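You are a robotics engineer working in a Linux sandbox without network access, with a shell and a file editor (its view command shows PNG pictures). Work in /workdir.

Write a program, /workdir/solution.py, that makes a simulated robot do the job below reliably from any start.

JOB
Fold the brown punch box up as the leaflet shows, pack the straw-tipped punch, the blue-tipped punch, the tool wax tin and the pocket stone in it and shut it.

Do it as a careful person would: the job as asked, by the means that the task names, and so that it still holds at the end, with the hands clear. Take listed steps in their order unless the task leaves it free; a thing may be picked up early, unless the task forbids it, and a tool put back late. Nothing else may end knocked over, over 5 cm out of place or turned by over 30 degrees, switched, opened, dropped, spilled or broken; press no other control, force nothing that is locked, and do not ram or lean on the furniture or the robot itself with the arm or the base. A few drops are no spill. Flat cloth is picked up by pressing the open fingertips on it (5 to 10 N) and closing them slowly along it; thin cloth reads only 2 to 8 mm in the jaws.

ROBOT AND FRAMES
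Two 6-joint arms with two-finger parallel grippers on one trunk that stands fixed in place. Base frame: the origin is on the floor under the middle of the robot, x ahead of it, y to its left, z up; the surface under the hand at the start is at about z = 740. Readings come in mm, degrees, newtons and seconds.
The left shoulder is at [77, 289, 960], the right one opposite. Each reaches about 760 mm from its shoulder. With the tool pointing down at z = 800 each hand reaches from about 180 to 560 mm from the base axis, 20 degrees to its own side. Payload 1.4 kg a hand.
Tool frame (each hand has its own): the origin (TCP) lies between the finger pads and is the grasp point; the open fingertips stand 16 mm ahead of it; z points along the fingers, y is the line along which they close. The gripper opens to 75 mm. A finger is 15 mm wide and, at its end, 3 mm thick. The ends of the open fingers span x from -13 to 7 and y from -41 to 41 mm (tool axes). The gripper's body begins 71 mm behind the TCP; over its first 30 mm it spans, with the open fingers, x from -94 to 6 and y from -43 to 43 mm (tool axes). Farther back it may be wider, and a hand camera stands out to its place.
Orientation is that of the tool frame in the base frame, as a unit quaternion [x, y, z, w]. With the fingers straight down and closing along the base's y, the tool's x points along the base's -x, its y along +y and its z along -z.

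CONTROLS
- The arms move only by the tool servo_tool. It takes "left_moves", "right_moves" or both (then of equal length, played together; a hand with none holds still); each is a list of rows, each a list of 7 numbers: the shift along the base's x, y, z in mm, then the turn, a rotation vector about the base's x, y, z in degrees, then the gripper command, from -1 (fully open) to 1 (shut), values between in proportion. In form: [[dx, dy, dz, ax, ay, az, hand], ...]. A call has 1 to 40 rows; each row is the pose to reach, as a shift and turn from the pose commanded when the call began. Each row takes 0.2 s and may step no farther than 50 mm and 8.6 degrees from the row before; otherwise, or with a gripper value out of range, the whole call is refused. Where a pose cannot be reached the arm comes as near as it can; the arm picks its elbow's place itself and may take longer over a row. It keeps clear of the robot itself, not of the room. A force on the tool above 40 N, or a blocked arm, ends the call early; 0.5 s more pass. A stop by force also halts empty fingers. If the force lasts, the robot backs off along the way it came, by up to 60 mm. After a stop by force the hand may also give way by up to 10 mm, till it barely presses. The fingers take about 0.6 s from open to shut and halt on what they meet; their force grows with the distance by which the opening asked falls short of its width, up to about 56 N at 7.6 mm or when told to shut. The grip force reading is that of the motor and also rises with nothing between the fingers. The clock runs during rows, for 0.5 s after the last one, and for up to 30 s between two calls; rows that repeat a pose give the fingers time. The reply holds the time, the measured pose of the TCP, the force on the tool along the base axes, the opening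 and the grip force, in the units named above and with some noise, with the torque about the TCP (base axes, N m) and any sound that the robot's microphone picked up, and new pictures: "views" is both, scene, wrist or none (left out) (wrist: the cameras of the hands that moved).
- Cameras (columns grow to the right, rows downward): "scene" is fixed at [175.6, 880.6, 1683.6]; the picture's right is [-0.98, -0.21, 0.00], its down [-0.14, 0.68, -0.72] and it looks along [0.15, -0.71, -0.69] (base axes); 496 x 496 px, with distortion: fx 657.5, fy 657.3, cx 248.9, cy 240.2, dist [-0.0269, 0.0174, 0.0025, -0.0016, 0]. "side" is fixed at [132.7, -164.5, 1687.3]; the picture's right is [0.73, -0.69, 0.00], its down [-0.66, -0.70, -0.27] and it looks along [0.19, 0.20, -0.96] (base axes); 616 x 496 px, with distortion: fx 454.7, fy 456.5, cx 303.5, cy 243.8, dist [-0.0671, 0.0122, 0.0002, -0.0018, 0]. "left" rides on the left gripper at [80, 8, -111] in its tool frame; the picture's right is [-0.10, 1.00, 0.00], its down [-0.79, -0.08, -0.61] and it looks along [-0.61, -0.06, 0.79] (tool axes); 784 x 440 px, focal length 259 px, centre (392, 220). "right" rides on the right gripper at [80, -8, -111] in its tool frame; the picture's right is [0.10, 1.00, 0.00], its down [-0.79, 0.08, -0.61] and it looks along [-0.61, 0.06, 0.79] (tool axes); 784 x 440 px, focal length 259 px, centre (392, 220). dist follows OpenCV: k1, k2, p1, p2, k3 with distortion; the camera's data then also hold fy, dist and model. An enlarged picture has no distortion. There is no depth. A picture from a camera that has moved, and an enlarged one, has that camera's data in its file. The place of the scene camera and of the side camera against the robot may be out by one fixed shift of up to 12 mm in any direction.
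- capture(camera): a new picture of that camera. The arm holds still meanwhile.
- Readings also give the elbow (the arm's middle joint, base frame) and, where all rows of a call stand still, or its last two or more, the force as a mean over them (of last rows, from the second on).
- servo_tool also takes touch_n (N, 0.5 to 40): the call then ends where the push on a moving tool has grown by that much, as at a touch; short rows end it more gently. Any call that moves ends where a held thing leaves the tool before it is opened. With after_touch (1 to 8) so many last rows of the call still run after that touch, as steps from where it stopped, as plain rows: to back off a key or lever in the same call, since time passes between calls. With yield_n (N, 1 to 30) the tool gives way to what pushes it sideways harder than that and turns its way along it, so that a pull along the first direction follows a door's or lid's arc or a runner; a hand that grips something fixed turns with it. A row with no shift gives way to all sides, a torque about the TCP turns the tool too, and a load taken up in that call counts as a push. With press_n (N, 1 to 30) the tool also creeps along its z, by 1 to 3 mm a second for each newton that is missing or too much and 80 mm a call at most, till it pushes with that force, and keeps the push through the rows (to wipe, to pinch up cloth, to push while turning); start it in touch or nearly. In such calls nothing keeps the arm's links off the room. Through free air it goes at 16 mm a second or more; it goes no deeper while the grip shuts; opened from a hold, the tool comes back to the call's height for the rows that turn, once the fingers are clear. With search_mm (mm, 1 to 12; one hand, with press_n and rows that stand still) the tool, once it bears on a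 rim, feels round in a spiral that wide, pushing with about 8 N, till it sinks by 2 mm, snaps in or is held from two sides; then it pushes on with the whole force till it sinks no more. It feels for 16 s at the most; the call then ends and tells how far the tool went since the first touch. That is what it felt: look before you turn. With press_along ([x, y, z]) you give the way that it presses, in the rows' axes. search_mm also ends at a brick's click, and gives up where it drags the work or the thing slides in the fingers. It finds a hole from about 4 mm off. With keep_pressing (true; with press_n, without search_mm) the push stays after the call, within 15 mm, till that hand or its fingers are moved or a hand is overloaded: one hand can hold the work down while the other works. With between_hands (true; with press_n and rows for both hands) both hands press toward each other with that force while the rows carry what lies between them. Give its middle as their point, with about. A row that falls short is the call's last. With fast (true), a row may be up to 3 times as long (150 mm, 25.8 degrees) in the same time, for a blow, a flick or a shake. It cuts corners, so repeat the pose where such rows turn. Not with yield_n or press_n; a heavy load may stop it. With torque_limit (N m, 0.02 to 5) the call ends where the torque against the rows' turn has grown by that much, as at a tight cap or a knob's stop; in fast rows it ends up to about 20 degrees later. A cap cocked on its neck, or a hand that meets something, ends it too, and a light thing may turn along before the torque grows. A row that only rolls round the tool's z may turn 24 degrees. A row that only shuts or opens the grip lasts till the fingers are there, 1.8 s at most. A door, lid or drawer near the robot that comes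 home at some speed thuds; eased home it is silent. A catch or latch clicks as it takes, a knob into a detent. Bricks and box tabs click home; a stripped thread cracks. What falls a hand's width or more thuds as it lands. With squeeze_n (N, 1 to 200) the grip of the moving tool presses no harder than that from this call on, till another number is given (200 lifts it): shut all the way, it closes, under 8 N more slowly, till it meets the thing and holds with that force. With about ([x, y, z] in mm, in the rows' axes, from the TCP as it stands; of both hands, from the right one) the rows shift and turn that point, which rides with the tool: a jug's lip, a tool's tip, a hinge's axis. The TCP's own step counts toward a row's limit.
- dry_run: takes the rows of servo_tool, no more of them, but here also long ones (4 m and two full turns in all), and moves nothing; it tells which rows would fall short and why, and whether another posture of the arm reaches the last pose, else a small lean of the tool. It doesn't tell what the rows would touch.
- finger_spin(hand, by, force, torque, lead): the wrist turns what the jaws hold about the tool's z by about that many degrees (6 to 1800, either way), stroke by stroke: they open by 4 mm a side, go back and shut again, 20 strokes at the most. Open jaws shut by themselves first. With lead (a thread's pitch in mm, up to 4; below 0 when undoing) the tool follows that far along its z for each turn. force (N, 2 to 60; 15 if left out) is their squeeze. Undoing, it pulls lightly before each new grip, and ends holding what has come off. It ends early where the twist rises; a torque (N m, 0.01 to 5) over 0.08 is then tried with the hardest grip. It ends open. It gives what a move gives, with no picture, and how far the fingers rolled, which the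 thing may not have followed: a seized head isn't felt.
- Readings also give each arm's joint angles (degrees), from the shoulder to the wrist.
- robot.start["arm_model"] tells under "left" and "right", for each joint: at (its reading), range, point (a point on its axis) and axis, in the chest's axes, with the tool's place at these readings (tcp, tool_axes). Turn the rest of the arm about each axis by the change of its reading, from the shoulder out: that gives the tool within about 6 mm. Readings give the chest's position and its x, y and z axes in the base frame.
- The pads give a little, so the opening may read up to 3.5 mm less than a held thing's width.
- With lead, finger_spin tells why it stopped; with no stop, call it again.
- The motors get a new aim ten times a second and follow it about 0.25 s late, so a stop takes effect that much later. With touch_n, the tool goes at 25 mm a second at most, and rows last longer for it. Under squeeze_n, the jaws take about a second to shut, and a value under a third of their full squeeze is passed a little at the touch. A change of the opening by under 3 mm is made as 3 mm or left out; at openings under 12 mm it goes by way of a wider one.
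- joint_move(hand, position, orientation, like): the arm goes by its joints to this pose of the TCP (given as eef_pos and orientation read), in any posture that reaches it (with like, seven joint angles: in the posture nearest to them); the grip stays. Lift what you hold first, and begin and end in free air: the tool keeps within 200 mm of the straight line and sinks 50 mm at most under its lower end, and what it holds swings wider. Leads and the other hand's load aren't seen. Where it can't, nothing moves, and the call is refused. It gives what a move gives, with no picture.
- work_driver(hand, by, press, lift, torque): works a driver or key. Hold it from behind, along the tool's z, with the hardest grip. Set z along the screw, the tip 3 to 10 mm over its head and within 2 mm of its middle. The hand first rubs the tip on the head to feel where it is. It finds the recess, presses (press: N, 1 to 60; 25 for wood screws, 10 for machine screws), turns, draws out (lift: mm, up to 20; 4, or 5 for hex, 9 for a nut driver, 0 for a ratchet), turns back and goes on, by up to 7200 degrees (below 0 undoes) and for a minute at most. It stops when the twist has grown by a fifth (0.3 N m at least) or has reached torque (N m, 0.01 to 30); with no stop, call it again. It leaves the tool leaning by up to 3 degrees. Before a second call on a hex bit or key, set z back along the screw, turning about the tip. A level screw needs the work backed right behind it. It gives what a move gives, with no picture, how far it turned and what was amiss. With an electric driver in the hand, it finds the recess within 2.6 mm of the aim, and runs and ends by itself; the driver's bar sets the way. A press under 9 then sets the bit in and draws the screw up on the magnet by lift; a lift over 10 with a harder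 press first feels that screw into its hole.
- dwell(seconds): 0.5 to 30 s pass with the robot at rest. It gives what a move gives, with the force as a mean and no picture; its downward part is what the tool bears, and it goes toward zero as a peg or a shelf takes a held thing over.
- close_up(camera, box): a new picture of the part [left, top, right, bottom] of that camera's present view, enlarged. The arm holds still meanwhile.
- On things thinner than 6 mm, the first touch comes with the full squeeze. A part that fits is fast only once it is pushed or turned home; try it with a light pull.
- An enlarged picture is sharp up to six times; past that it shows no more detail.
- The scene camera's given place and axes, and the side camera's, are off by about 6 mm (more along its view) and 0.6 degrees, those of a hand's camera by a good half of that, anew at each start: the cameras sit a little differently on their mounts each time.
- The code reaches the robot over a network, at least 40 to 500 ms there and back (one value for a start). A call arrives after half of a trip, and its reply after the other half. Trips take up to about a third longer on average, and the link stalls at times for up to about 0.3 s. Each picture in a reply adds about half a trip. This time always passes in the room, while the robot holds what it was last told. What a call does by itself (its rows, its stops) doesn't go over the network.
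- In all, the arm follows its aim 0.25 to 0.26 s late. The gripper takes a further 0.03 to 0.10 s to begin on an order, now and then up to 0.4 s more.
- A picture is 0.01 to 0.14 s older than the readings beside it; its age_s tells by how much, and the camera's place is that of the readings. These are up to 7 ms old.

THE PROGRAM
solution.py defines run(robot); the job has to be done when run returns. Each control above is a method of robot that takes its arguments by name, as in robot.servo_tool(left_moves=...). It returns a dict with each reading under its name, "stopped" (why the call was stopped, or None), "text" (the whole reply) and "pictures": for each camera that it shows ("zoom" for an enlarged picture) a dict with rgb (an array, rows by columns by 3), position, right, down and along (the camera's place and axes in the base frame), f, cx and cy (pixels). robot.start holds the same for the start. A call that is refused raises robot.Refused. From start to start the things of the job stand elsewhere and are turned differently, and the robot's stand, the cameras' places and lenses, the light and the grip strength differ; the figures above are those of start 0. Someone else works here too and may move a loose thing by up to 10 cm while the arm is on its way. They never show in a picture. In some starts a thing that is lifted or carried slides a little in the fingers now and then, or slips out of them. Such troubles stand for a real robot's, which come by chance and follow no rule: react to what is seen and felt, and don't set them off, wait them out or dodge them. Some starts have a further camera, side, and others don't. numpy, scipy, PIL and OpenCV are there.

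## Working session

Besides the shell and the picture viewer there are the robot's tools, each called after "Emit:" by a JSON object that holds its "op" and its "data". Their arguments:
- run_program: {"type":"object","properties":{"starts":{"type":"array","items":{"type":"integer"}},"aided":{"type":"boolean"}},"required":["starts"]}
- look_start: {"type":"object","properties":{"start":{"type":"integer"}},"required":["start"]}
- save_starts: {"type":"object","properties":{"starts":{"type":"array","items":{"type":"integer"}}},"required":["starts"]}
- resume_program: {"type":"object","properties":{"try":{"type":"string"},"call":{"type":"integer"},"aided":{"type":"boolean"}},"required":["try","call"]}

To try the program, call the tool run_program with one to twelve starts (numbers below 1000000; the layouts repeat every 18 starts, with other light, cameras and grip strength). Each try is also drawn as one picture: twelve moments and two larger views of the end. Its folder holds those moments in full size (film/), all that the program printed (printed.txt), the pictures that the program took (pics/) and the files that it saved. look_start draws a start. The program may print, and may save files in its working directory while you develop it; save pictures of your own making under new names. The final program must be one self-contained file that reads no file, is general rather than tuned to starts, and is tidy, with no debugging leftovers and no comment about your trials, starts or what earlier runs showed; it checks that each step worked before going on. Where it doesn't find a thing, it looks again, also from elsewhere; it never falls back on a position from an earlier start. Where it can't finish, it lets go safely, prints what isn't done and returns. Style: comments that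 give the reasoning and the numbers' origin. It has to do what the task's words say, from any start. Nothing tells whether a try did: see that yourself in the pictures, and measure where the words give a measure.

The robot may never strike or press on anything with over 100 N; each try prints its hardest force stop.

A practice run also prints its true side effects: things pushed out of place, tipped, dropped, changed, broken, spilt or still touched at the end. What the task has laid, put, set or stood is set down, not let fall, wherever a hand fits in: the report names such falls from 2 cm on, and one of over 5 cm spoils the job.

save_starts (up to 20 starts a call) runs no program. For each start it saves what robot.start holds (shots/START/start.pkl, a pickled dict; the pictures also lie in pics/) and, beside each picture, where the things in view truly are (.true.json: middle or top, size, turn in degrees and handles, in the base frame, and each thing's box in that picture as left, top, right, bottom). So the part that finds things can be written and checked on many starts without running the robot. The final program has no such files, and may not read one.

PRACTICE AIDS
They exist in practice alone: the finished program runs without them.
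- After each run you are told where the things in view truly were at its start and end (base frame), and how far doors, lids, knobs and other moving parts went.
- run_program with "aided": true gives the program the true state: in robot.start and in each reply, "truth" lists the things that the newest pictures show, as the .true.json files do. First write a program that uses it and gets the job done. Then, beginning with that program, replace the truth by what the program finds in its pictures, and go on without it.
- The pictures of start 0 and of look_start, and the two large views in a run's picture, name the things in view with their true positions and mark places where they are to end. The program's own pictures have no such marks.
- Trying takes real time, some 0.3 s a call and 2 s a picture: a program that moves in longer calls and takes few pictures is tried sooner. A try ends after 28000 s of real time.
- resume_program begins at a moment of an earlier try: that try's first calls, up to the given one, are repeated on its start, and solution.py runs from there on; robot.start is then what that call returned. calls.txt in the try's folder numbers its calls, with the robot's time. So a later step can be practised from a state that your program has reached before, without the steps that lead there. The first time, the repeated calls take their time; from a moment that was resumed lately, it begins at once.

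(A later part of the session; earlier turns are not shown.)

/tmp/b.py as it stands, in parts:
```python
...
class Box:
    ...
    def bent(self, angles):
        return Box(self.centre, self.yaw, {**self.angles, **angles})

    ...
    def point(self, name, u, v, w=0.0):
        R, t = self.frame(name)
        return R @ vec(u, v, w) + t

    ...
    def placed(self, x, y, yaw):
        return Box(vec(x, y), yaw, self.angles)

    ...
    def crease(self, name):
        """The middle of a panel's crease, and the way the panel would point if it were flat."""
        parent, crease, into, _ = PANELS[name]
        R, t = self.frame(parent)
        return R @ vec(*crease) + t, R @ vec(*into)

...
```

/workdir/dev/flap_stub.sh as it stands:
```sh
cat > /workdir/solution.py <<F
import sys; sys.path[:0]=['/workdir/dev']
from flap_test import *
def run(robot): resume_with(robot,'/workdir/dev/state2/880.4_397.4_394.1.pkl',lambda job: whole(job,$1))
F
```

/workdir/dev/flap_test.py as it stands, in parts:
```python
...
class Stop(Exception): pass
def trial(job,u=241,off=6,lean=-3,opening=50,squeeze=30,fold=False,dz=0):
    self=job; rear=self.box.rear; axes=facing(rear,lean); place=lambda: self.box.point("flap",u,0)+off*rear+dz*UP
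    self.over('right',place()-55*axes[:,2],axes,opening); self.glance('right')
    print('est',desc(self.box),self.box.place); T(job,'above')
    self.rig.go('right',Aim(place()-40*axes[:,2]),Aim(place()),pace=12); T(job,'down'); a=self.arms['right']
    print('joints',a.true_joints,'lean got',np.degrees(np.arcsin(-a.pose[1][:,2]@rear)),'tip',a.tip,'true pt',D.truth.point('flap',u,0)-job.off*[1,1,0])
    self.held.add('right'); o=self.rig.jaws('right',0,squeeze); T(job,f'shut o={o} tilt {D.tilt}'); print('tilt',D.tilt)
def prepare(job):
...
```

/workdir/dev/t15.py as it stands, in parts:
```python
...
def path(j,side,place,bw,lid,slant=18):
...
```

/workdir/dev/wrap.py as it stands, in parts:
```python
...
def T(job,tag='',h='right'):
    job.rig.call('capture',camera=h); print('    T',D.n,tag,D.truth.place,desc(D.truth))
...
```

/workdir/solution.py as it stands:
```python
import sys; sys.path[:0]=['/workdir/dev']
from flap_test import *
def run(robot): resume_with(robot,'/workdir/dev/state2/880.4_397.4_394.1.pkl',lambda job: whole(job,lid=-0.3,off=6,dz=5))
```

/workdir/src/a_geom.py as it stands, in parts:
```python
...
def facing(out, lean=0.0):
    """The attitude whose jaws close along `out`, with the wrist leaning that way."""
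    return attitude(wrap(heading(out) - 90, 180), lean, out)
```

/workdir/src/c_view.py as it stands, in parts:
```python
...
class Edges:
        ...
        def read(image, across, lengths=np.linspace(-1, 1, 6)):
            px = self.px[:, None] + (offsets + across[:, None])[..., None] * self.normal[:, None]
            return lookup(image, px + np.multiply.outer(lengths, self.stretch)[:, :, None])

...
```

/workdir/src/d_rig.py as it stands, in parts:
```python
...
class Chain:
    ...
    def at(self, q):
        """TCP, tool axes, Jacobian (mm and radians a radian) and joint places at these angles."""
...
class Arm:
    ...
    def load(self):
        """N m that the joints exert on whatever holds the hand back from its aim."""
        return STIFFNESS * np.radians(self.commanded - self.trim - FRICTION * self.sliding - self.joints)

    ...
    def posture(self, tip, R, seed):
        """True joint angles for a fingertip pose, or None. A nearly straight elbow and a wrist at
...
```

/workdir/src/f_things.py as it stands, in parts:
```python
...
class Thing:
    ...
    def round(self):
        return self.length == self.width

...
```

```bash
cd /workdir && sed -n 1,345p src/d_rig.py; grep -n "def over" -A12 src/g_bench.py
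```

```text
from c_view import *
# ----------------------------------------------------------------------------------------------
# The arms. Their joints are soft springs, so a wanted force is asked for by aiming past the
# contact, and the lag that friction causes is added to each joint's aim in advance.
# ----------------------------------------------------------------------------------------------
TIP = vec(0.5, 0, 16)                                    # the fingertips' middle, tool frame
JOINTS = [0, 1, 3, 4, 5, 6]                              # the third of the seven listed is rigid
STIFFNESS = np.array([80, 80, 80, 10, 10, 10.0])         # N m a radian, from pressing on the table
FRICTION = np.array([0.13, 0.31, 0.2, 0.32, 0.23, 0.2])  # degrees of lag, from moves in free air
GIVE = np.array([0.05, 0.05, 0.1, 0.55, 0.35, 0.5])      # degrees a N m, unseen by the readings
FULL_OPENING = 75.0
# What the calibration finds for each arm: six joint offsets, the shoulder's shift and tilt, and
# the hand camera's shift and turn. The trunk bows forward by a degree under the arms.
USUAL_ERRORS = np.r_[np.zeros(9), 0, -1, 0, np.zeros(6)]
ERROR_SPREAD = np.r_[0.8, 0.8, 0.8, 2.5, 2.5, 2.5, 6, 4, 3, 0.4, 0.5, 0.4, 3, 3, 3, 0.35, 0.35, 0.35]


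class Aim:
    """A waypoint: fingertip, tool axes, opening and the force to exert. None keeps a value."""

    def __init__(self, tip=None, axes=None, opening=None, force=None):
        self.tip, self.axes, self.opening, self.force = tip, axes, opening, force

    def after(self, earlier):
        return Aim(*(old if new is None else new for new, old in zip(vars(self).values(), vars(earlier).values())))


class Chain:
    """An arm's joint axes and its tool at the joint angles `zero`."""

    def __init__(self, zero, points, axes, tcp, tool):
        self.zero, self.points, self.axes, self.tcp, self.tool = zero, points, axes, tcp, tool

    def moved(self, shift, tilt):
        R, shoulder = turn(tilt), self.points[0]
        return Chain(self.zero, (self.points - shoulder) @ R.T + shoulder + shift, self.axes @ R.T,
                     R @ (self.tcp - shoulder) + shoulder + shift, R @ self.tool)

    def at(self, q):
        """TCP, tool axes, Jacobian (mm and radians a radian) and joint places at these angles."""
        R, t, axes, points = np.eye(3), ZERO, [], []
        for axis, point, angle in zip(self.axes, self.points, q - self.zero):
            axes.append(R @ axis)
            points.append(R @ point + t)
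            step = turn(axis * angle)
            t, R = t + R @ (point - step @ point), R @ step
        tcp, axes, points = R @ self.tcp + t, np.array(axes), np.array(points)
        return tcp, R @ self.tool, np.vstack([np.cross(axes, tcp - points).T, axes.T]), points

    def solve(self, tcp, R, q):
        """Joint angles near q for this pose, and whether they reach it."""
        weights = np.repeat([1.0, 200.0], 3)
        for _ in range(15):
            here, axes, J, _ = self.at(q)
            miss = np.r_[tcp - here, np.radians(turn_of(R @ axes.T))] * weights
            if abs(miss).max() < 0.05:
                break
            J = J * weights[:, None]
            step = np.linalg.solve(J.T @ J + 30 * np.eye(6), J.T @ miss)
            q = q + np.degrees(step) * min(1, 0.5 / abs(step).max())
            q[2] = max(q[2], 12)  # the elbow must not flip over
        return q, np.linalg.norm(miss) < 1

    def weight_torques(self, q):
        """N m at each joint from the arm's own weight, with rough masses for its links."""
        tcp, R, J, p = self.at(q)
        centres = np.array([p[0], (p[1] + p[2]) / 2, (p[2] + p[3]) / 2, p[4], p[5], tcp + R @ vec(-42, 0, -95)])
        moments = ((centres - p[:, None]) * np.triu([0, 1.5, 1.0, 0.5, 0.4, 0.6])[..., None]).sum(1)
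        return (np.cross(moments, -9.81e-3 * UP) * J[3:].T).sum(1)


class Arm:
    """`told` is the arm as the robot reckons it, `real` as the calibration finds it."""

    def __init__(self, hand, start):
        model = start["arm_model"][hand]
        chest = np.array(start["chest position"]) - TABLE_TOP
        self.hand = hand
        self.limits = np.array(model["range"])[JOINTS].T
        self.told = Chain(np.array(model["at"])[JOINTS], np.array(model["point"])[JOINTS] + chest,
                          unit(np.array(model["axis"])[JOINTS]), np.array(model["tcp"]) + chest,
                          Rotation.from_matrix(np.array(model["tool_axes"]).T).as_matrix())
        self.sliding = np.zeros(6)
        self.correct(USUAL_ERRORS)
        self.read(start)
        self.commanded, self.asked = self.joints, self.opening
        camera = View(start["pictures"][hand])
        tcp, R = self.told.at(self.joints)[:2]
        self.mount = R.T @ (camera.place - tcp), R.T @ camera.axes
        self.anchor()

    def correct(self, errors):
        self.errors = errors
        self.real = self.told.moved(errors[6:9], errors[9:12])

    def misreading(self, q):
        """True minus read joint angles in free air."""
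        return self.errors[:6] + GIVE * self.told.weight_torques(q)

    def read(self, reply):
        R = Rotation.from_quat(reply[self.hand + "_orientation"]).as_matrix()
        self.listed_joints = reply[self.hand + "_joint angles"]
        tcp = np.array(reply[self.hand + "_eef_pos"]) - TABLE_TOP
        self.joints = self.told.solve(tcp, R, np.array(self.listed_joints)[JOINTS])[0]
        self.opening = reply[self.hand + "_opening"]

    @property
    def load(self):
        """N m that the joints exert on whatever holds the hand back from its aim."""
        return STIFFNESS * np.radians(self.commanded - self.trim - FRICTION * self.sliding - self.joints)

    @property
    def force(self):
        """The force that the fingertips exert. The wrist's joints have the least friction and tell the most."""
        _, R, J, _ = self.real.at(self.true_joints)
        doubt = STIFFNESS * np.radians(FRICTION)
        levers = (J[:3].T + np.cross(J[3:].T, R @ TIP)) / 1000
        return np.linalg.lstsq(levers / doubt[:, None], self.load / doubt, rcond=None)[0]

    @property
    def true_joints(self):
        return self.joints + self.misreading(self.joints) - GIVE * self.load

    @property
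    def pose(self):
        tcp, R = self.real.at(self.true_joints)[:2]
        return tcp + R @ TIP, R

    @property
    def tip(self):
        return self.pose[0]

    def camera(self, q):
        """The hand camera's true place and axes at these true joint angles."""
        tcp, R = self.real.at(q)[:2]
        return tcp + R @ (self.mount[0] + self.errors[12:15]), R @ turn(self.errors[15:]) @ self.mount[1]

    def anchor(self):
        """In free air: what the joints now lack of their command is sag, to be made up for from here on."""
        self.trim = np.clip(self.commanded - FRICTION * self.sliding - self.joints, -3, 3)
        self.planned = self.true_joints
        self.aim = Aim(*self.pose, self.asked, ZERO)

    def azimuth(self, p):
        """The heading of p from the arm's upright first axis. The wrist rolls 118 to each side of it."""
        return heading(p - self.real.points[0])

    def rough_posture(self, tip, yaw):
        """A half stretched arm, turned toward the tip, with the hand pointing down at this yaw."""
        azimuth = self.azimuth(tip)
        return np.array([azimuth * self.told.axes[0, 2], 50, 90, 50, 90, wrap(yaw - azimuth) * np.sign(self.told.axes[5, 2])])

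    def posture(self, tip, R, seed):
        """True joint angles for a fingertip pose, or None. A nearly straight elbow and a wrist at
        its stop (87 degrees) both give false forces, so there the hand leans toward the shoulder
        as little as will do. The roll may fall a few degrees short."""
        for _ in range(40):
            q, reached = self.real.solve(tip - R @ TIP, R, seed)
            # The robot keeps the read angles within range, and the stops keep the true ones.
            low, high = np.sort([q, q - self.misreading(q)], 0)
            lacking = max(0.15 * (38 - low[2]), 0.4 * (high[3] - 84)) if reached else 3
            if lacking < 0:
                beyond = np.maximum(high - self.limits[1] + 3, 0) + np.minimum(low - self.limits[0] - 3, 0)
                return None if beyond[:5].any() or abs(beyond[5]) > 10 else q - beyond
            R = turn(np.cross(bearing(self.azimuth(tip)), UP) * (lacking + 0.15)) @ R
        return None

    def command(self, q, force):
        """The joint angles to ask for so that the arm comes to q and pushes with this force."""
        _, R, J, _ = self.real.at(q)
        torques = J.T @ np.r_[force, np.cross(R @ TIP, force)] / 1000
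        return q - self.misreading(q) + np.degrees(torques / STIFFNESS) + GIVE * torques + self.trim


class Rig:
    """Both arms and the cameras."""

    def __init__(self, robot):
        self.robot = robot
        self.arms = {hand: Arm(hand, robot.start) for hand in HANDS}
        self.table_colours = {name: View(p).table for name, p in robot.start["pictures"].items()}
        self.fixed_cameras = [name for name in self.table_colours if name not in HANDS]
        self.clicks = 0

    def call(self, control, **arguments):
        try:
            reply = getattr(self.robot, control)(**arguments)
        except self.robot.Refused as refusal:
            raise Trouble(f"{control} was refused: {refusal}") from None
        if "left_eef_pos" in reply:
            for arm in self.arms.values():
                arm.read(reply)
        self.clicks += sum(line.count("click") for line in reply["text"].splitlines() if line.startswith("heard"))
        return reply

    def relative_rows(self, hand, commands):
        """The robot's rows for these joint commands and openings."""
        arm = self.arms[hand]
        origin, axes = arm.told.at(arm.commanded)[:2]
        return [np.r_[tcp - origin, turn_of(R @ axes.T), np.clip(1 - 2 * command[6] / FULL_OPENING, -1, 1)].tolist()
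                for command in commands for tcp, R in [arm.told.at(command[:6])[:2]]]

    def split(self, steps):
        """A row may step 50 mm and 8.6 degrees, so longer steps are cut up."""
        before, rows = {hand: np.r_[self.arms[hand].commanded, self.arms[hand].asked] for hand in steps[0]}, []
        for step in steps:
            poses = [(self.arms[hand].told.at(before[hand][:6]), self.arms[hand].told.at(step[hand][:6])) for hand in step]
            size = max(max(np.linalg.norm(b[0] - a[0]) / 45, np.linalg.norm(turn_of(b[1] @ a[1].T)) / 8) for a, b in poses)
            rows += [{hand: before[hand] + (step[hand] - before[hand]) * s for hand in step}
                     for s in np.linspace(0, 1, int(size) + 2)[1:]]
            before = step
        return rows

    def send(self, steps, **options):
        """Plays steps, each of which gives joint commands and an opening for the moving hands."""
        while steps:
            steps = self.split(steps)
            part = steps[:40]
            moves = {hand + "_moves": self.relative_rows(hand, [step[hand] for step in part]) for hand in part[0]}
            reply = self.call("servo_tool", **moves, **options)
            for hand, command in part[-1].items():
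                self.arms[hand].commanded, self.arms[hand].asked = command[:6], command[6]
            slip = re.search(r"row (\d+).*left the tool", reply["stopped"] or "")
            shortfall = max(map(float, re.findall(r"short by ([\d.]+) mm", reply["text"])), default=0)
            # After any stop the robot counts from where both hands have got to.
            if slip:
                # Card that shifts between the fingers passes for a slip, so the move goes on.
                held = {hand: np.r_[arm.commanded, arm.asked] for hand, arm in self.arms.items()}
                steps = [{**held, **step} for step in steps[int(slip[1]):] or steps[-1:]]
                for arm in self.arms.values():
                    arm.commanded = arm.joints
            elif reply["stopped"] or shortfall > 6:
                for hand in HANDS:
                    self.take_stock(hand)
                raise Trouble(reply["stopped"] or "a pose was out of reach")
            else:
                steps = steps[40:]

    def take_stock(self, hand):
        """Rows count from the robot's last aim, which a stop leaves up to 10 mm in doubt. A joint
        move to where the hand already is sets that aim anew."""
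        arm = self.arms[hand]
        arm.commanded, arm.sliding = arm.joints, np.zeros(6)
        tcp, R = arm.told.at(arm.joints)[:2]
        with suppress(Trouble):
            self.call("joint_move", hand=hand, position=(tcp + TABLE_TOP).tolist(),
                      orientation=Rotation.from_matrix(R).as_quat().tolist(), like=arm.listed_joints)
        arm.anchor()

    def plan(self, paths, pace):
        """Rows of (joint command, opening) for each hand, and the state that they end in."""
        rows = {hand: [] for hand in paths}
        state = {hand: (self.arms[hand].aim, self.arms[hand].planned, self.arms[hand].sliding) for hand in paths}
        for i in range(max(map(len, paths.values()))):
            legs = {hand: (state[hand][0], path[min(i, len(path) - 1)].after(state[hand][0]))
                    for hand, path in paths.items()}
            count = int(np.ceil(max(max(np.linalg.norm(b.tip - a.tip) / pace,
                                        np.linalg.norm(turn_of(b.axes @ a.axes.T)) / 7,
                                        np.linalg.norm(b.force - a.force) / 2.5,
                                        abs(b.opening - a.opening) / 25, 1) for a, b in legs.values())))
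            for hand, (a, b) in legs.items():
                arm, (_, q, sliding) = self.arms[hand], state[hand]
                for s in np.arange(1, count + 1) / count:
                    R = turn(turn_of(b.axes @ a.axes.T) * s) @ a.axes
                    previous, q = q, arm.posture(a.tip + (b.tip - a.tip) * s, R, q)
                    if q is None:
                        raise Trouble(f"the {hand} hand cannot reach {b.tip.round()}")
                    sliding = np.clip(sliding + (q - previous) / 0.15, -1, 1)
                    command = arm.command(q, a.force + (b.force - a.force) * s) + FRICTION * sliding
                    rows[hand].append(np.r_[command, a.opening + (b.opening - a.opening) * s])
                state[hand] = b, q, sliding
        return rows, state

    def move(self, paths, pace=30, hold=1):
        """Moves the hands together through their waypoints, at `pace` mm a row."""
        rows, state = self.plan(paths, pace)
        steps = [dict(zip(rows, commands)) for commands in zip(*rows.values())]
        self.send(steps + steps[-1:] * hold)
        for hand in paths:
            self.arms[hand].aim, self.arms[hand].planned, self.arms[hand].sliding = state[hand]

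    def go(self, hand, *path, **options):
        self.move({hand: path}, **options)

    def travel(self, goals, height):
        """Takes the hands to their goals by way of `height`, and settles them there."""
        paths = {}
        for hand, goal in goals.items():
            arm = self.arms[hand]
            here, goal = arm.aim, goal.after(arm.aim)
            up, above = (at_height(aim.tip, max(aim.tip[2], height)) for aim in (here, goal))
            if np.linalg.norm((goal.tip - here.tip)[:2]) < 20 and np.linalg.norm(turn_of(goal.axes @ here.axes.T)) < 20:
                up = above = (here.tip + goal.tip) / 2
            middle, roll = (up + above) / 2, turn_of(goal.axes @ here.axes.T)
            # The short way round can lead through the wrist's stop; the way by its middle cannot.
            halfway = turn(roll / 2) @ here.axes if np.linalg.norm(roll) < 110 else attitude(arm.azimuth(middle))
            # The arm trails its aim and would cut the corner, so it waits a row before it goes down.
            paths[hand] = [Aim(up, force=ZERO), Aim(middle, halfway), Aim(above, goal.axes, goal.opening), Aim(), goal]
        self.move(paths, pace=35)
        self.settle(*goals)

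    def settle(self, *hands):
        """In free air: closes the gap between where the fingertips are and where they should be."""
        wanted = {hand: self.arms[hand].aim for hand in hands}
        for attempt in range(3):
            for hand in hands:
                self.arms[hand].anchor()
                if attempt == 0 and abs(self.arms[hand].trim).max() > 2:
                    self.take_stock(hand)
            if attempt == 2 or all(np.linalg.norm(wanted[h].tip - self.arms[h].tip) < 1.5 for h in hands):
                break
            self.move({hand: [wanted[hand]] for hand in hands})

    def jaws(self, hand, opening, squeeze=200, rows=4):
        """Works the fingers alone: on card, closing them during a move can pass for a slip."""
        arm = self.arms[hand]
        arm.asked = arm.aim.opening = opening
        self.send([{hand: np.r_[arm.commanded, opening]}] * rows, squeeze_n=squeeze)
        return arm.opening

    def view(self, camera):
        view = View(self.call("capture", camera=camera)["pictures"][camera], self.table_colours[camera])
        if camera in HANDS:
            view.place, view.axes = self.arms[camera].camera(self.arms[camera].true_joints)
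        return view


52:    def over(self, hand, tip, axes, opening=0):
53-        self.rig.travel({hand: Aim(tip, axes, opening)}, self.clearance)
54-
55-    def watch_aim(self, hand, outlook=OUTLOOKS[0]):
56-        """Beside and above the box. The hand camera sees from 90 mm behind the tips to 130 ahead."""
57-        x, outward, up = outlook
58-        middle = self.box.spot(25, 0)
59-        tip = vec(np.clip(middle[0] + x, 330, 455), np.clip(middle[1], -70, 70), max(120, self.clearance) + up)
60-        return Aim(tip + OWN_SIDE[hand] * (150 + outward), attitude(), FULL_OPENING)
61-
62-    def stand_by(self, hand, outward=90):
63-        self.rig.travel({hand: self.watch_aim(hand, (0, outward, 0))}, self.clearance)
64-
```

```bash
cd /workdir && cat > /tmp/p.py <<'E'
import sys; sys.path[:0]=['/workdir/dev']
from wrap import *
job,*_=pickle.load(open('/workdir/dev/state2/880.4_397.4_394.1.pkl','rb'))
a=job.arms['right']
print('limits',a.limits, 'errors',a.errors.round(1))
for place in ((400,-125,105),(400,-180,105),(370,-200,105),(400,-200,115),(400,-170,120),(380,-220,110)):
    box=Box().placed(*place).bent({'back wall':37}); rear=box.rear
    out=[]
    for lean in (-3,10,20,30):
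        tip=box.point('flap',241,0)
        q=a.posture(tip,facing(rear,lean),a.true_joints)
        if q is None: out.append(None); continue
        R=a.real.at(q)[1]; out.append((lean,round(np.degrees(np.arcsin(-R[:,2]@rear)),1),q.round().astype(int).tolist()))
    for ang in (145,170):
        tip=box.crease('flap')[0]+13*arc(rear,ang); q=a.posture(tip,facing(rear,90-ang),a.true_joints)
        if q is None: out.append(None); continue
        R=a.real.at(q)[1]; out.append((90-ang,round(np.degrees(np.arcsin(-R[:,2]@rear)),1),q.round().astype(int).tolist()))
    print(place,box.point('flap',241,0).round()); [print('   ',o) for o in out]
E
python3 /tmp/p.py; cat runs/119_start780020/calls.txt | tail -28 | cut -c1-150; grep -n "FOR_\|TRAY_ROUTE" src/g_bench.py | head
```

```text
limits [[-148.  -88.    2.  -88.    2. -118.]
 [ 173.  118.  175.   88.  178.  118.]] errors [ 0.7  0.1 -0.1 -1.8  2.  -4.2 -4.7  3.1 -2.9  0.4 -1.   0.2  1.  -0.4 -1.   0.  -0.4 -0.1]
(400, -125, 105) [347.  73. 108.]
    (-3, np.float64(-3.0), [48, 61, 40, 78, 87, 33])
    (10, np.float64(5.6), [51, 61, 39, 79, 97, 37])
    (20, np.float64(11.8), [54, 62, 39, 80, 105, 41])
    (30, np.float64(17.6), [57, 62, 39, 80, 113, 46])
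    (-55, np.float64(-55.0), [30, 43, 93, 24, 37, 25])
    (-80, np.float64(-80.0), [26, 52, 106, -23, 15, 48])
(400, -180, 105) [347.  18. 108.]
    (-3, np.float64(-3.0), [43, 48, 65, 67, 87, 28])
    (10, np.float64(10.0), [47, 57, 48, 81, 98, 33])
    (20, np.float64(16.3), [50, 56, 51, 79, 106, 37])
    (30, np.float64(22.8), [53, 56, 52, 79, 114, 43])
    (-55, np.float64(-55.0), [23, 40, 98, 32, 36, 14])
    (-80, np.float64(-80.0), [19, 50, 104, 8, 11, 20])
(370, -200, 105) [317.  -2. 108.]
    (-3, np.float64(-3.0), [44, 39, 80, 61, 87, 29])
    (10, np.float64(10.0), [48, 46, 68, 72, 98, 34])
    (20, np.float64(19.6), [52, 53, 57, 82, 105, 38])
    (30, np.float64(25.7), [55, 53, 58, 82, 113, 44])
    (-55, np.float64(-55.0), [22, 34, 108, 28, 36, 12])
    (-80, np.float64(-80.0), [17, 46, 112, 11, 10, 13])
(400, -200, 115) [313. -14. 108.]
    (-3, np.float64(-3.0), [44, 38, 82, 60, 87, 19])
    (10, np.float64(10.0), [49, 43, 74, 68, 99, 24])
    (20, np.float64(20.0), [53, 48, 66, 76, 107, 29])
    (30, np.float64(29.2), [56, 53, 60, 82, 115, 35])
    (-55, np.float64(-55.0), [22, 41, 95, 49, 35, -6])
    (-80, np.float64(-80.0), [17, 61, 82, 76, 13, -38])
(400, -170, 120) [297.   8. 108.]
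    (-3, np.float64(-3.0), [48, 39, 80, 61, 87, 18])
    (10, np.float64(10.0), [53, 44, 72, 69, 99, 23])
    (20, np.float64(20.0), [57, 50, 64, 77, 107, 28])
    (30, np.float64(29.1), [60, 54, 59, 82, 115, 34])
    (-55, np.float64(-55.0), [26, 43, 92, 51, 35, -7])
    (-80, np.float64(-80.0), [21, 64, 77, 80, 13, -40])
(380, -220, 110) [310. -27. 108.]
    (-3, np.float64(-3.0), [42, 34, 87, 58, 87, 23])
    (10, np.float64(10.0), [48, 40, 78, 67, 98, 28])
    (20, np.float64(20.0), [51, 46, 70, 75, 106, 33])
    (30, np.float64(29.1), [54, 51, 64, 82, 114, 38])
    (-55, np.float64(-55.0), [19, 36, 104, 41, 35, -1])
    (-80, np.float64(-80.0), [14, 55, 94, 60, 12, -29])
468 897.8 s servo_tool
469 898.8 s servo_tool
470 899.8 s servo_tool
471 900.6 s joint_move
472 901.4 s joint_move
473 901.5 s capture
474 901.7 s capture
475 901.9 s capture
476 905.6 s servo_tool
477 907.1 s servo_tool
478 908.6 s servo_tool
479 908.7 s capture
480 909.1 s capture
481 911.2 s servo_tool
482 911.3 s capture
483 914.5 s servo_tool
484 914.7 s capture
485 921.0 s servo_tool
486 921.1 s capture
487 923.8 s servo_tool
488 924.8 s servo_tool
489 926.4 s servo_tool
490 928.0 s servo_tool
491 931.1 s servo_tool
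492 932.1 s servo_tool
493 932.2 s capture
494 932.5 s capture
495 935.9 s capture
7:FOR_SIDES = (330, 0, 0)
8:FOR_FRONT = (385, -50, 90)
9:TRAY_ROUTE = [FOR_SIDES, (330, -40, 20), (355, -50, 50), FOR_FRONT]
10:FOR_BACK = (385, -110, 90)
11:FOR_WING = {"left": (458, -108, 102), "right": (420, -60, 114)}
12:FOR_FLAP = (400, -125, 105)
13:FOR_PACKING = (380, -50, 30)
```

```bash
cd /workdir && bash dev/flap_stub.sh 'lid=-0.3,off=6,dz=5,lean=17'
```

```text
(no output)
```

Emit:
{"op": "resume_program", "data": {"try": "109_start780020", "call": 470, "aided": true}}

```text
start 780020: the program ran to its end; ended at 916 s after 15 calls; force stops 0; side effects: none; picture: runs/121_start780020/film.png
truly, at the start (base frame, mm): brown punch box middle [432.0, 108.0, 741.0], turned 109.0 degrees; straw-tipped punch middle [285.0, 329.0, 749.0], turned 34.0 degrees; brown punch box inside top [430.0, 108.0, 743.0], turned 109.0 degrees; blue-tipped punch middle [279.0, 236.0, 748.0], turned -18.0 degrees; tool wax tin middle [378.0, -185.0, 749.0], turned -155.0 degrees; pocket stone middle [458.0, -149.0, 748.0], turned -146.0 degrees; brown punch box left lid wing middle [300.0, -32.0, 741.0], turned to 0.0 degrees (shut 90.0, open 0.0); brown punch box lid middle [273.0, 52.0, 741.0], turned to -0.0 degrees (shut 90.0, open 0.0); brown punch box lid flap middle [201.0, 27.0, 741.0], turned to 0.0 degrees (shut 90.0, open 0.0); brown punch box right side middle [399.0, 202.0, 741.0], turned to -0.0 degrees (shut 90.0, open 0.0); brown punch box right back ear middle [318.0, 173.0, 741.0], turned to 0.0 degrees (shut 90.0, open 0.0); brown punch box left back ear middle [384.0, -14.0, 741.0], turned to 0.0 degrees (shut 90.0, open 0.0); brown punch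 box back wall middle [350.0, 80.0, 741.0], turned to -0.0 degrees (shut 90.0, open 0.0); brown punch box right front ear middle [483.0, 231.0, 741.0], turned to -0.0 degrees (shut 90.0, open 0.0); brown punch box right lid wing middle [241.0, 135.0, 741.0], turned to 0.0 degrees (shut 90.0, open 0.0); brown punch box left side middle [465.0, 15.0, 741.0], turned to -0.0 degrees (shut 90.0, open 0.0)
truly, at the end (base frame, mm): brown punch box middle [387.0, -162.0, 741.0], turned 10.0 degrees; straw-tipped punch middle [285.0, 329.0, 749.0], turned 34.0 degrees; brown punch box inside top [386.0, -160.0, 743.0], turned 10.0 degrees; blue-tipped punch middle [411.0, 337.0, 748.0], turned 0.0 degrees; tool wax tin middle [331.0, -312.0, 749.0], turned -155.0 degrees; pocket stone middle [515.0, -238.0, 748.0], turned -90.0 degrees; brown punch box lid flap middle [351.0, 48.0, 844.0], turned to 0.9 degrees (shut 90.0, open 0.0); brown punch box lid middle [362.0, -14.0, 800.0], turned to -0.5 degrees (shut 90.0, open 0.0); brown punch box left lid wing middle [292.0, -33.0, 816.0], turned to 88.6 degrees (shut 90.0, open 0.0); brown punch box right lid wing middle [435.0, -9.0, 816.0], turned to 87.9 degrees (shut 90.0, open 0.0); brown punch box back wall middle [373.0, -81.0, 754.0], turned to 34.7 degrees (shut 90.0, open 0.0); brown punch box left back ear middle [327.0, -114.0, 764.0], turned to 96.6 degrees (shut 90.0, open 0.0); brown punch box right back ear middle [427.0, -96.0, 764.0], turned to 95.9 degrees (shut 90.0, open 0.0); brown punch box left side middle [311.0, -175.0, 764.0], turned to 90.2 degrees (shut 90.0, open 0.0); brown punch box right side middle [462.0, -149.0, 764.0], turned to 90.4 degrees (shut 90.0, open 0.0); brown punch box wall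 top middle [397.0, -222.0, 787.0], turned to 83.6 degrees (shut 90.0, open 0.0)
truly, parts that move: brown punch box left lid wing turns from 90 (shut) to 0 (open) degrees: 0 at the start, 0 to 88.6 on the way, 88.6 at the end; brown punch box lid turns from 90 (shut) to 0 (open) degrees: -0 at the start, -0.5 to -0 on the way, -0.5 at the end; brown punch box lid flap turns from 90 (shut) to 0 (open) degrees: 0 at the start, -4.5 to 0.9 on the way, 0.9 at the end; brown punch box right side turns from 90 (shut) to 0 (open) degrees: -0 at the start, -0 to 90.4 on the way, 90.4 at the end; brown punch box right back ear turns from 90 (shut) to 0 (open) degrees: 0 at the start, 0 to 96.1 on the way, 95.9 at the end; brown punch box left back ear turns from 90 (shut) to 0 (open) degrees: 0 at the start, 0 to 96.8 on the way, 96.6 at the end; brown punch box back wall turns from 90 (shut) to 0 (open) degrees: -0 at the start, -0 to 37.1 on the way, 34.7 at the end; brown punch box right front ear turns from 90 (shut) to 0 (open) degrees: -0 at the start, -0 to 89.6 on the way, 89.6 at the end
est fw=90 wt=84 iw=95 bw=37 l=-1 ls=90 lfe=90 lbe=96 lw=88 rs=90 rfe=90 rbe=95 rw=87 [ 401.2 -127.   105.4]
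    T 484 above [ 401. -126.  105.] fw=89 wt=84 iw=95 bw=37 f=-4 ls=90 lfe=90 lbe=97 lw=89 rs=90 rfe=90 rbe=96 rw=88
    T 486 down [ 401. -126.  105.] fw=89 wt=84 iw=95 bw=37 f=-4 ls=90 lfe=90 lbe=97 lw=89 rs=90 rfe=90 rbe=96 rw=88
joints [ 53.5  50.6  58.1  63.8 102.5  40. ] lean got 4.960018330654363 tip [347.1  79.8 110.3] true pt [344.9  72.5 106.7]
  !! 487 servo_tool [] stopped in row 1 (right hand): the held thing left the tool; the commanded pose is now the measured one
    T 489 shut o=0.0 tilt 0 [ 387. -162.  100.] fw=89 wt=84 iw=95 bw=35 f=1 ls=90 lfe=90 lbe=97 lw=89 rs=90 rfe=90 rbe=96 rw=88
```

```bash
cd /workdir && python3 - <<'E'
s=open('dev/flap_test.py').read()
s=s.replace("fold=False,dz=0):","fold=False,dz=0,slow=0,rise=0):")
s=s.replace("Aim(place()-40*axes[:,2]),Aim(place()),pace=12)","Aim(place()-40*axes[:,2],axes),Aim(place()),pace=12)")
s=s.replace("    self.held.add('right'); o=","    if slow: self.rig.go('right',*[Aim(place()+rise*UP*s,opening=opening+(14-opening)*s) for s in np.linspace(0,1,slow+1)[1:]]); T(job,'half')\n    self.held.add('right'); o=")
open('dev/flap_test.py','w').write(s)
E
bash dev/flap_stub.sh 'lid=-0.3,off=6,dz=5,lean=20'
```

```text
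(no output)
```

Emit:
{"op": "resume_program", "data": {"try": "109_start780020", "call": 470, "aided": true}}

```text
start 780020: the program ran to its end; ended at 916 s after 15 calls; force stops 0; side effects: none; picture: runs/122_start780020/film.png
truly, at the start (base frame, mm): brown punch box middle [432.0, 108.0, 741.0], turned 109.0 degrees; straw-tipped punch middle [285.0, 329.0, 749.0], turned 34.0 degrees; brown punch box inside top [430.0, 108.0, 743.0], turned 109.0 degrees; blue-tipped punch middle [279.0, 236.0, 748.0], turned -18.0 degrees; tool wax tin middle [378.0, -185.0, 749.0], turned -155.0 degrees; pocket stone middle [458.0, -149.0, 748.0], turned -146.0 degrees; brown punch box left lid wing middle [300.0, -32.0, 741.0], turned to 0.0 degrees (shut 90.0, open 0.0); brown punch box lid middle [273.0, 52.0, 741.0], turned to -0.0 degrees (shut 90.0, open 0.0); brown punch box lid flap middle [201.0, 27.0, 741.0], turned to 0.0 degrees (shut 90.0, open 0.0); brown punch box right side middle [399.0, 202.0, 741.0], turned to -0.0 degrees (shut 90.0, open 0.0); brown punch box right back ear middle [318.0, 173.0, 741.0], turned to 0.0 degrees (shut 90.0, open 0.0); brown punch box left back ear middle [384.0, -14.0, 741.0], turned to 0.0 degrees (shut 90.0, open 0.0); brown punch box back wall middle [350.0, 80.0, 741.0], turned to -0.0 degrees (shut 90.0, open 0.0); brown punch box right front ear middle [483.0, 231.0, 741.0], turned to -0.0 degrees (shut 90.0, open 0.0); brown punch box right lid wing middle [241.0, 135.0, 741.0], turned to 0.0 degrees (shut 90.0, open 0.0); brown punch box left side middle [465.0, 15.0, 741.0], turned to -0.0 degrees (shut 90.0, open 0.0)
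truly, at the end (base frame, mm): brown punch box middle [393.0, -205.0, 741.0], turned 4.0 degrees; straw-tipped punch middle [285.0, 329.0, 749.0], turned 34.0 degrees; brown punch box inside top [393.0, -203.0, 743.0], turned 4.0 degrees; blue-tipped punch middle [411.0, 337.0, 748.0], turned 0.0 degrees; tool wax tin middle [331.0, -312.0, 749.0], turned -155.0 degrees; pocket stone middle [515.0, -238.0, 748.0], turned -90.0 degrees; brown punch box lid flap middle [379.0, 7.0, 845.0], turned to -2.3 degrees (shut 90.0, open 0.0); brown punch box lid middle [383.0, -56.0, 802.0], turned to -0.4 degrees (shut 90.0, open 0.0); brown punch box left lid wing middle [312.0, -68.0, 817.0], turned to 88.6 degrees (shut 90.0, open 0.0); brown punch box right lid wing middle [456.0, -59.0, 817.0], turned to 87.9 degrees (shut 90.0, open 0.0); brown punch box back wall middle [388.0, -122.0, 755.0], turned to 35.5 degrees (shut 90.0, open 0.0); brown punch box left back ear middle [338.0, -150.0, 764.0], turned to 96.4 degrees (shut 90.0, open 0.0); brown punch box right back ear middle [440.0, -144.0, 764.0], turned to 95.7 degrees (shut 90.0, open 0.0); brown punch box left side middle [317.0, -210.0, 764.0], turned to 90.2 degrees (shut 90.0, open 0.0); brown punch box right side middle [469.0, -200.0, 764.0], turned to 90.4 degrees (shut 90.0, open 0.0); brown punch box wall top middle [397.0, -266.0, 787.0], turned to 83.6 degrees (shut 90.0, open 0.0)
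truly, parts that move: brown punch box left lid wing turns from 90 (shut) to 0 (open) degrees: 0 at the start, 0 to 88.6 on the way, 88.6 at the end; brown punch box lid turns from 90 (shut) to 0 (open) degrees: -0 at the start, -0.4 to -0 on the way, -0.4 at the end; brown punch box lid flap turns from 90 (shut) to 0 (open) degrees: 0 at the start, -4.5 to 0 on the way, -2.3 at the end; brown punch box right side turns from 90 (shut) to 0 (open) degrees: -0 at the start, -0 to 90.4 on the way, 90.4 at the end; brown punch box right back ear turns from 90 (shut) to 0 (open) degrees: 0 at the start, 0 to 96.1 on the way, 95.7 at the end; brown punch box left back ear turns from 90 (shut) to 0 (open) degrees: 0 at the start, 0 to 96.8 on the way, 96.4 at the end; brown punch box back wall turns from 90 (shut) to 0 (open) degrees: -0 at the start, -0 to 37.1 on the way, 35.5 at the end; brown punch box right front ear turns from 90 (shut) to 0 (open) degrees: -0 at the start, -0 to 89.6 on the way, 89.6 at the end
est fw=90 wt=84 iw=95 bw=37 l=-1 ls=90 lfe=90 lbe=96 lw=88 rs=90 rfe=90 rbe=95 rw=87 [ 401.2 -125.8  105.4]
    T 484 above [ 401. -126.  105.] fw=89 wt=84 iw=95 bw=37 f=-4 ls=90 lfe=90 lbe=97 lw=89 rs=90 rfe=90 rbe=96 rw=88
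    T 486 down [ 401. -126.  105.] fw=89 wt=84 iw=95 bw=37 f=-4 ls=90 lfe=90 lbe=97 lw=89 rs=90 rfe=90 rbe=96 rw=88
joints [ 54.6  62.   35.9  80.9 105.3  41.8] lean got 10.775525195834694 tip [347.   81.4 116.5] true pt [344.9  72.5 106.7]
  !! 487 servo_tool [] stopped in row 1 (right hand): the held thing left the tool; the commanded pose is now the measured one
    T 489 shut o=0.0 tilt 0 [ 393. -205.   94.] fw=89 wt=84 iw=95 bw=36 f=-2 ls=90 lfe=90 lbe=96 lw=89 rs=90 rfe=90 rbe=96 rw=88
```

```bash
cd /workdir && for r in 110 111 112 113 114 115 116 117; do echo "== $r"; tail -1 runs/${r}_start780020/solution.py 2>/dev/null | cut -c1-200; cat runs/${r}_start780020/printed.txt | grep -E "joints|shut|top|RESULT|FAILED" | cut -c1-130; done; ls runs/117_start780020
```

```text
== 110
        robot.capture(camera=c)
right joints allow a turn about the tool's z of: [80.0, -160.0]
stopped in row 1 (right hand): the held thing left the t
== 111
def run(robot): main(robot,until_flap)
FAILED Stop() 483
== 112
def run(robot): resume_with(robot,'/workdir/dev/state2/880.4_397.4_394.1.pkl',lambda job: trial(job))
joints [46.6 50.5 56.2 66.6 86.6 31.7] lean got -6.548427171747103 tip [351.9  67.7 122.6] true pt [344.9  72.5 106.7]
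    T 488 shut o=0.0 tilt 0 [ 401. -126.  105.] fw=89 wt=84 iw=95 bw=37 f=-4 ls=90 lfe=90 lbe=97 lw=89 rs=90 rfe=90 rbe=96 rw=88
== 113
def run(robot): resume_with(robot,'/workdir/dev/state2/880.4_397.4_394.1.pkl',lambda job: whole(job,lid=-0.3,u=238,off=6,lean=12))
joints [52.2 52.3 56.4 65.  98.9 38.4] lean got 3.1760053012718403 tip [347.1  78.2 103.8] true pt [345.6  70.  105.1]
    T 486 shut o=2.3 tilt 5 [ 395. -125.  103.] fw=89 wt=84 iw=95 bw=33 l=3 f=56 ls=90 lfe=90 lbe=97 lw=89 rs=90 rfe=90 rbe=96 rw=
    T 488 top [ 423. -114.  114.] fw=89 wt=84 iw=95 bw=34 l=2 f=114 ls=90 lfe=90 lbe=96 lw=89 rs=90 rfe=90 rbe=96 rw=88
== 114
def run(robot): resume_with(robot,'/workdir/dev/state2/880.4_397.4_394.1.pkl',lambda job: whole(job,lid=-0.3,u=241,off=6,lean=-3))
joints [47.9 55.6 49.6 69.3 86.7 33.1] lean got -5.880673206803751 tip [349.5  81.6 110.6] true pt [344.9  72.5 106.7]
    T 488 shut o=2.6 tilt 7 [ 399. -123.  105.] fw=89 wt=84 iw=95 bw=33 l=3 f=57 ls=90 lfe=90 lbe=97 lw=89 rs=90 rfe=90 rbe=96 rw=
    T 490 top [ 408. -116.  107.] fw=89 wt=84 iw=95 bw=34 l=2 f=109 ls=90 lfe=90 lbe=96 lw=89 rs=90 rfe=90 rbe=96 rw=88
== 115
    show(robot,'after')
0.0 stopped in row 1 (right hand): the held thing left the tool; the commanded pose is now the measured one ['stopped in row 1 (ri
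== 116
    print('RESULT',a,0,r['right_opening'],r['stopped'],r['right_eef_pos'])
RESULT 8 0 0.0 stopped in row 2 (right hand): the held thing left the tool; the commanded pose is now the measured one [347.0, 75.
== 117
    print('RESULT',a,4,r['right_opening'],r['stopped'],r['right_eef_pos'])
RESULT 0 4 0.0 stopped in row 1 (right hand): the held thing left the tool; the commanded pose is now the measured one [347.2, 74.
calls.txt
film
film.png
printed.txt
solution.py
```

```bash
cd /workdir && bash dev/flap_stub.sh 'lid=-0.3,off=6,dz=-3,lean=15'
```

```text
(no output)
```

Emit:
{"op": "resume_program", "data": {"try": "109_start780020", "call": 470, "aided": true}}

```text
start 780020: the program ran to its end; ended at 934 s after 26 calls; force stops 0; side effects: none; picture: runs/123_start780020/film.png
truly, at the start (base frame, mm): brown punch box middle [432.0, 108.0, 741.0], turned 109.0 degrees; straw-tipped punch middle [285.0, 329.0, 749.0], turned 34.0 degrees; brown punch box inside top [430.0, 108.0, 743.0], turned 109.0 degrees; blue-tipped punch middle [279.0, 236.0, 748.0], turned -18.0 degrees; tool wax tin middle [378.0, -185.0, 749.0], turned -155.0 degrees; pocket stone middle [458.0, -149.0, 748.0], turned -146.0 degrees; brown punch box left lid wing middle [300.0, -32.0, 741.0], turned to 0.0 degrees (shut 90.0, open 0.0); brown punch box lid middle [273.0, 52.0, 741.0], turned to -0.0 degrees (shut 90.0, open 0.0); brown punch box lid flap middle [201.0, 27.0, 741.0], turned to 0.0 degrees (shut 90.0, open 0.0); brown punch box right side middle [399.0, 202.0, 741.0], turned to -0.0 degrees (shut 90.0, open 0.0); brown punch box right back ear middle [318.0, 173.0, 741.0], turned to 0.0 degrees (shut 90.0, open 0.0); brown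 punch box left back ear middle [384.0, -14.0, 741.0], turned to 0.0 degrees (shut 90.0, open 0.0); brown punch box back wall middle [350.0, 80.0, 741.0], turned to -0.0 degrees (shut 90.0, open 0.0); brown punch box right front ear middle [483.0, 231.0, 741.0], turned to -0.0 degrees (shut 90.0, open 0.0); brown punch box right lid wing middle [241.0, 135.0, 741.0], turned to 0.0 degrees (shut 90.0, open 0.0); brown punch box left side middle [465.0, 15.0, 741.0], turned to -0.0 degrees (shut 90.0, open 0.0)
truly, at the end (base frame, mm): brown punch box middle [400.0, -134.0, 741.0], turned 15.0 degrees; brown punch box inside top [400.0, -132.0, 743.0], turned 15.0 degrees; blue-tipped punch middle [411.0, 337.0, 748.0], turned 0.0 degrees; tool wax tin middle [331.0, -312.0, 749.0], turned -155.0 degrees; pocket stone middle [515.0, -238.0, 748.0], turned -90.0 degrees; brown punch box lid flap middle [347.0, 59.0, 849.0], turned to 59.2 degrees (shut 90.0, open 0.0); brown punch box right lid wing middle [432.0, 25.0, 814.0], turned to 87.9 degrees (shut 90.0, open 0.0); brown punch box wall top middle [417.0, -192.0, 787.0], turned to 83.6 degrees (shut 90.0, open 0.0); brown punch box lid middle [360.0, 12.0, 799.0], turned to -0.7 degrees (shut 90.0, open 0.0); brown punch box front wall middle [418.0, -196.0, 764.0], turned to 89.4 degrees (shut 90.0, open 0.0); brown punch box inner wall middle [416.0, -189.0, 765.0], turned to 95.5 degrees (shut 90.0, open 0.0); brown punch box left front ear middle [371.0, -205.0, 764.0], turned to 89.6 degrees (shut 90.0, open 0.0); brown punch box left lid wing middle [292.0, -14.0, 814.0], turned to 88.6 degrees (shut 90.0, open 0.0); brown punch box right front ear middle [463.0, -180.0, 764.0], turned to 89.6 degrees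 (shut 90.0, open 0.0); brown punch box left side middle [327.0, -154.0, 764.0], turned to 90.2 degrees (shut 90.0, open 0.0); brown punch box right side middle [474.0, -113.0, 764.0], turned to 90.4 degrees (shut 90.0, open 0.0)
truly, parts that move: brown punch box left lid wing turns from 90 (shut) to 0 (open) degrees: 0 at the start, 0 to 88.6 on the way, 88.6 at the end; brown punch box lid turns from 90 (shut) to 0 (open) degrees: -0 at the start, -0.7 to 2.8 on the way, -0.7 at the end; brown punch box lid flap turns from 90 (shut) to 0 (open) degrees: 0 at the start, -4.5 to 111.8 on the way, 59.2 at the end; brown punch box right side turns from 90 (shut) to 0 (open) degrees: -0 at the start, -0 to 90.4 on the way, 90.4 at the end; brown punch box right back ear turns from 90 (shut) to 0 (open) degrees: 0 at the start, 0 to 96.1 on the way, 95.7 at the end; brown punch box left back ear turns from 90 (shut) to 0 (open) degrees: 0 at the start, 0 to 96.8 on the way, 96.4 at the end; brown punch box back wall turns from 90 (shut) to 0 (open) degrees: -0 at the start, -0 to 37.1 on the way, 33.7 at the end; brown punch box right front ear turns from 90 (shut) to 0 (open) degrees: -0 at the start, -0 to 89.6 on the way, 89.6 at the end
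est fw=90 wt=84 iw=95 bw=37 l=-1 ls=90 lfe=90 lbe=96 lw=88 rs=90 rfe=90 rbe=95 rw=87 [ 401.6 -126.7  105.2]
    T 484 above [ 401. -126.  105.] fw=89 wt=84 iw=95 bw=37 f=-4 ls=90 lfe=90 lbe=97 lw=89 rs=90 rfe=90 rbe=96 rw=88
    T 486 down [ 401. -126.  105.] fw=89 wt=84 iw=95 bw=37 f=-4 ls=90 lfe=90 lbe=97 lw=89 rs=90 rfe=90 rbe=96 rw=88
joints [ 53.1  62.7  37.1  79.9 101.3  39.6] lean got 8.51268773915878 tip [346.1  78.2 105.1] true pt [344.9  72.5 106.7]
    T 488 shut o=2.3 tilt 5 [ 393. -127.  103.] fw=89 wt=84 iw=95 bw=33 l=3 f=49 ls=90 lfe=90 lbe=97 lw=89 rs=90 rfe=90 rbe=96 rw=88
    T 490 top [ 417. -116.  111.] fw=89 wt=84 iw=95 bw=34 l=2 f=112 ls=90 lfe=90 lbe=96 lw=89 rs=90 rfe=90 rbe=96 rw=88
    T 500 end [ 400. -134.  105.] fw=89 wt=84 iw=96 bw=34 l=-1 f=59 ls=90 lfe=90 lbe=96 lw=89 rs=90 rfe=90 rbe=96 rw=88
```

```bash
cd /workdir && bash dev/flap_stub.sh 'lid=-0.3,off=6,dz=-12,lean=15'
```

```text
(no output)
```

Emit:
{"op": "resume_program", "data": {"try": "109_start780020", "call": 470, "aided": true}}

```text
start 780020: the program ran to its end; ended at 935 s after 26 calls; force stops 0; side effects: none; picture: runs/124_start780020/film.png
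truly, at the start (base frame, mm): brown punch box middle [432.0, 108.0, 741.0], turned 109.0 degrees; straw-tipped punch middle [285.0, 329.0, 749.0], turned 34.0 degrees; brown punch box inside top [430.0, 108.0, 743.0], turned 109.0 degrees; blue-tipped punch middle [279.0, 236.0, 748.0], turned -18.0 degrees; tool wax tin middle [378.0, -185.0, 749.0], turned -155.0 degrees; pocket stone middle [458.0, -149.0, 748.0], turned -146.0 degrees; brown punch box left lid wing middle [300.0, -32.0, 741.0], turned to 0.0 degrees (shut 90.0, open 0.0); brown punch box lid middle [273.0, 52.0, 741.0], turned to -0.0 degrees (shut 90.0, open 0.0); brown punch box lid flap middle [201.0, 27.0, 741.0], turned to 0.0 degrees (shut 90.0, open 0.0); brown punch box right side middle [399.0, 202.0, 741.0], turned to -0.0 degrees (shut 90.0, open 0.0); brown punch box right back ear middle [318.0, 173.0, 741.0], turned to 0.0 degrees (shut 90.0, open 0.0); brown punch box left back ear middle [384.0, -14.0, 741.0], turned to 0.0 degrees (shut 90.0, open 0.0); brown punch box back wall middle [350.0, 80.0, 741.0], turned to -0.0 degrees (shut 90.0, open 0.0); brown punch box right front ear middle [483.0, 231.0, 741.0], turned to -0.0 degrees (shut 90.0, open 0.0); brown punch box right lid wing middle [241.0, 135.0, 741.0], turned to 0.0 degrees (shut 90.0, open 0.0); brown punch box left side middle [465.0, 15.0, 741.0], turned to -0.0 degrees (shut 90.0, open 0.0)
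truly, at the end (base frame, mm): brown punch box middle [397.0, -133.0, 741.0], turned 15.0 degrees; brown punch box inside top [397.0, -132.0, 743.0], turned 15.0 degrees; blue-tipped punch middle [411.0, 337.0, 748.0], turned 0.0 degrees; tool wax tin middle [331.0, -312.0, 749.0], turned -155.0 degrees; pocket stone middle [515.0, -238.0, 748.0], turned -90.0 degrees; brown punch box lid flap middle [345.0, 61.0, 847.0], turned to 58.3 degrees (shut 90.0, open 0.0); brown punch box right lid wing middle [429.0, 26.0, 813.0], turned to 87.9 degrees (shut 90.0, open 0.0); brown punch box wall top middle [413.0, -192.0, 787.0], turned to 83.6 degrees (shut 90.0, open 0.0); brown punch box lid middle [358.0, 13.0, 797.0], turned to -0.8 degrees (shut 90.0, open 0.0); brown punch box front wall middle [414.0, -196.0, 764.0], turned to 89.4 degrees (shut 90.0, open 0.0); brown punch box inner wall middle [412.0, -189.0, 765.0], turned to 95.5 degrees (shut 90.0, open 0.0); brown punch box left front ear middle [367.0, -205.0, 764.0], turned to 89.6 degrees (shut 90.0, open 0.0); brown punch box right front ear middle [460.0, -180.0, 764.0], turned to 89.6 degrees (shut 90.0, open 0.0); brown punch box left lid wing middle [290.0, -12.0, 813.0], turned to 88.6 degrees (shut 90.0, open 0.0); brown punch box left side middle [324.0, -153.0, 764.0], turned to 90.2 degrees (shut 90.0, open 0.0); brown punch box right side middle [471.0, -114.0, 764.0], turned to 90.4 degrees (shut 90.0, open 0.0)
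truly, parts that move: brown punch box left lid wing turns from 90 (shut) to 0 (open) degrees: 0 at the start, 0 to 88.6 on the way, 88.6 at the end; brown punch box lid turns from 90 (shut) to 0 (open) degrees: -0 at the start, -0.8 to 2.9 on the way, -0.8 at the end; brown punch box lid flap turns from 90 (shut) to 0 (open) degrees: 0 at the start, -4.5 to 110.2 on the way, 58.3 at the end; brown punch box right side turns from 90 (shut) to 0 (open) degrees: -0 at the start, -0 to 90.4 on the way, 90.4 at the end; brown punch box right back ear turns from 90 (shut) to 0 (open) degrees: 0 at the start, 0 to 96.1 on the way, 95.8 at the end; brown punch box left back ear turns from 90 (shut) to 0 (open) degrees: 0 at the start, 0 to 96.8 on the way, 96.4 at the end; brown punch box back wall turns from 90 (shut) to 0 (open) degrees: -0 at the start, -0 to 37.1 on the way, 32.9 at the end; brown punch box right front ear turns from 90 (shut) to 0 (open) degrees: -0 at the start, -0 to 89.6 on the way, 89.6 at the end
est fw=90 wt=84 iw=95 bw=37 l=-1 ls=90 lfe=90 lbe=96 lw=88 rs=90 rfe=90 rbe=96 rw=87 [ 402.5 -127.   105.1]
    T 484 above [ 401. -126.  105.] fw=89 wt=84 iw=95 bw=37 f=-4 ls=90 lfe=90 lbe=97 lw=89 rs=90 rfe=90 rbe=96 rw=88
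    T 486 down [ 401. -126.  105.] fw=89 wt=84 iw=95 bw=37 f=-4 ls=90 lfe=90 lbe=97 lw=89 rs=90 rfe=90 rbe=96 rw=88
joints [ 53.   63.2  37.2  78.5 101.3  39.3] lean got 8.088572459591484 tip [349.9  81.1 100. ] true pt [344.9  72.5 106.7]
    T 488 shut o=2.3 tilt 6 [ 395. -128.  103.] fw=89 wt=84 iw=95 bw=32 l=3 f=52 ls=90 lfe=90 lbe=97 lw=89 rs=90 rfe=90 rbe=96 rw=88
    T 490 top [ 417. -119.  111.] fw=89 wt=84 iw=95 bw=33 l=2 f=110 ls=90 lfe=90 lbe=96 lw=89 rs=90 rfe=90 rbe=96 rw=88
    T 500 end [ 397. -133.  105.] fw=89 wt=84 iw=96 bw=33 l=-1 f=58 ls=90 lfe=90 lbe=96 lw=89 rs=90 rfe=90 rbe=96 rw=88
```

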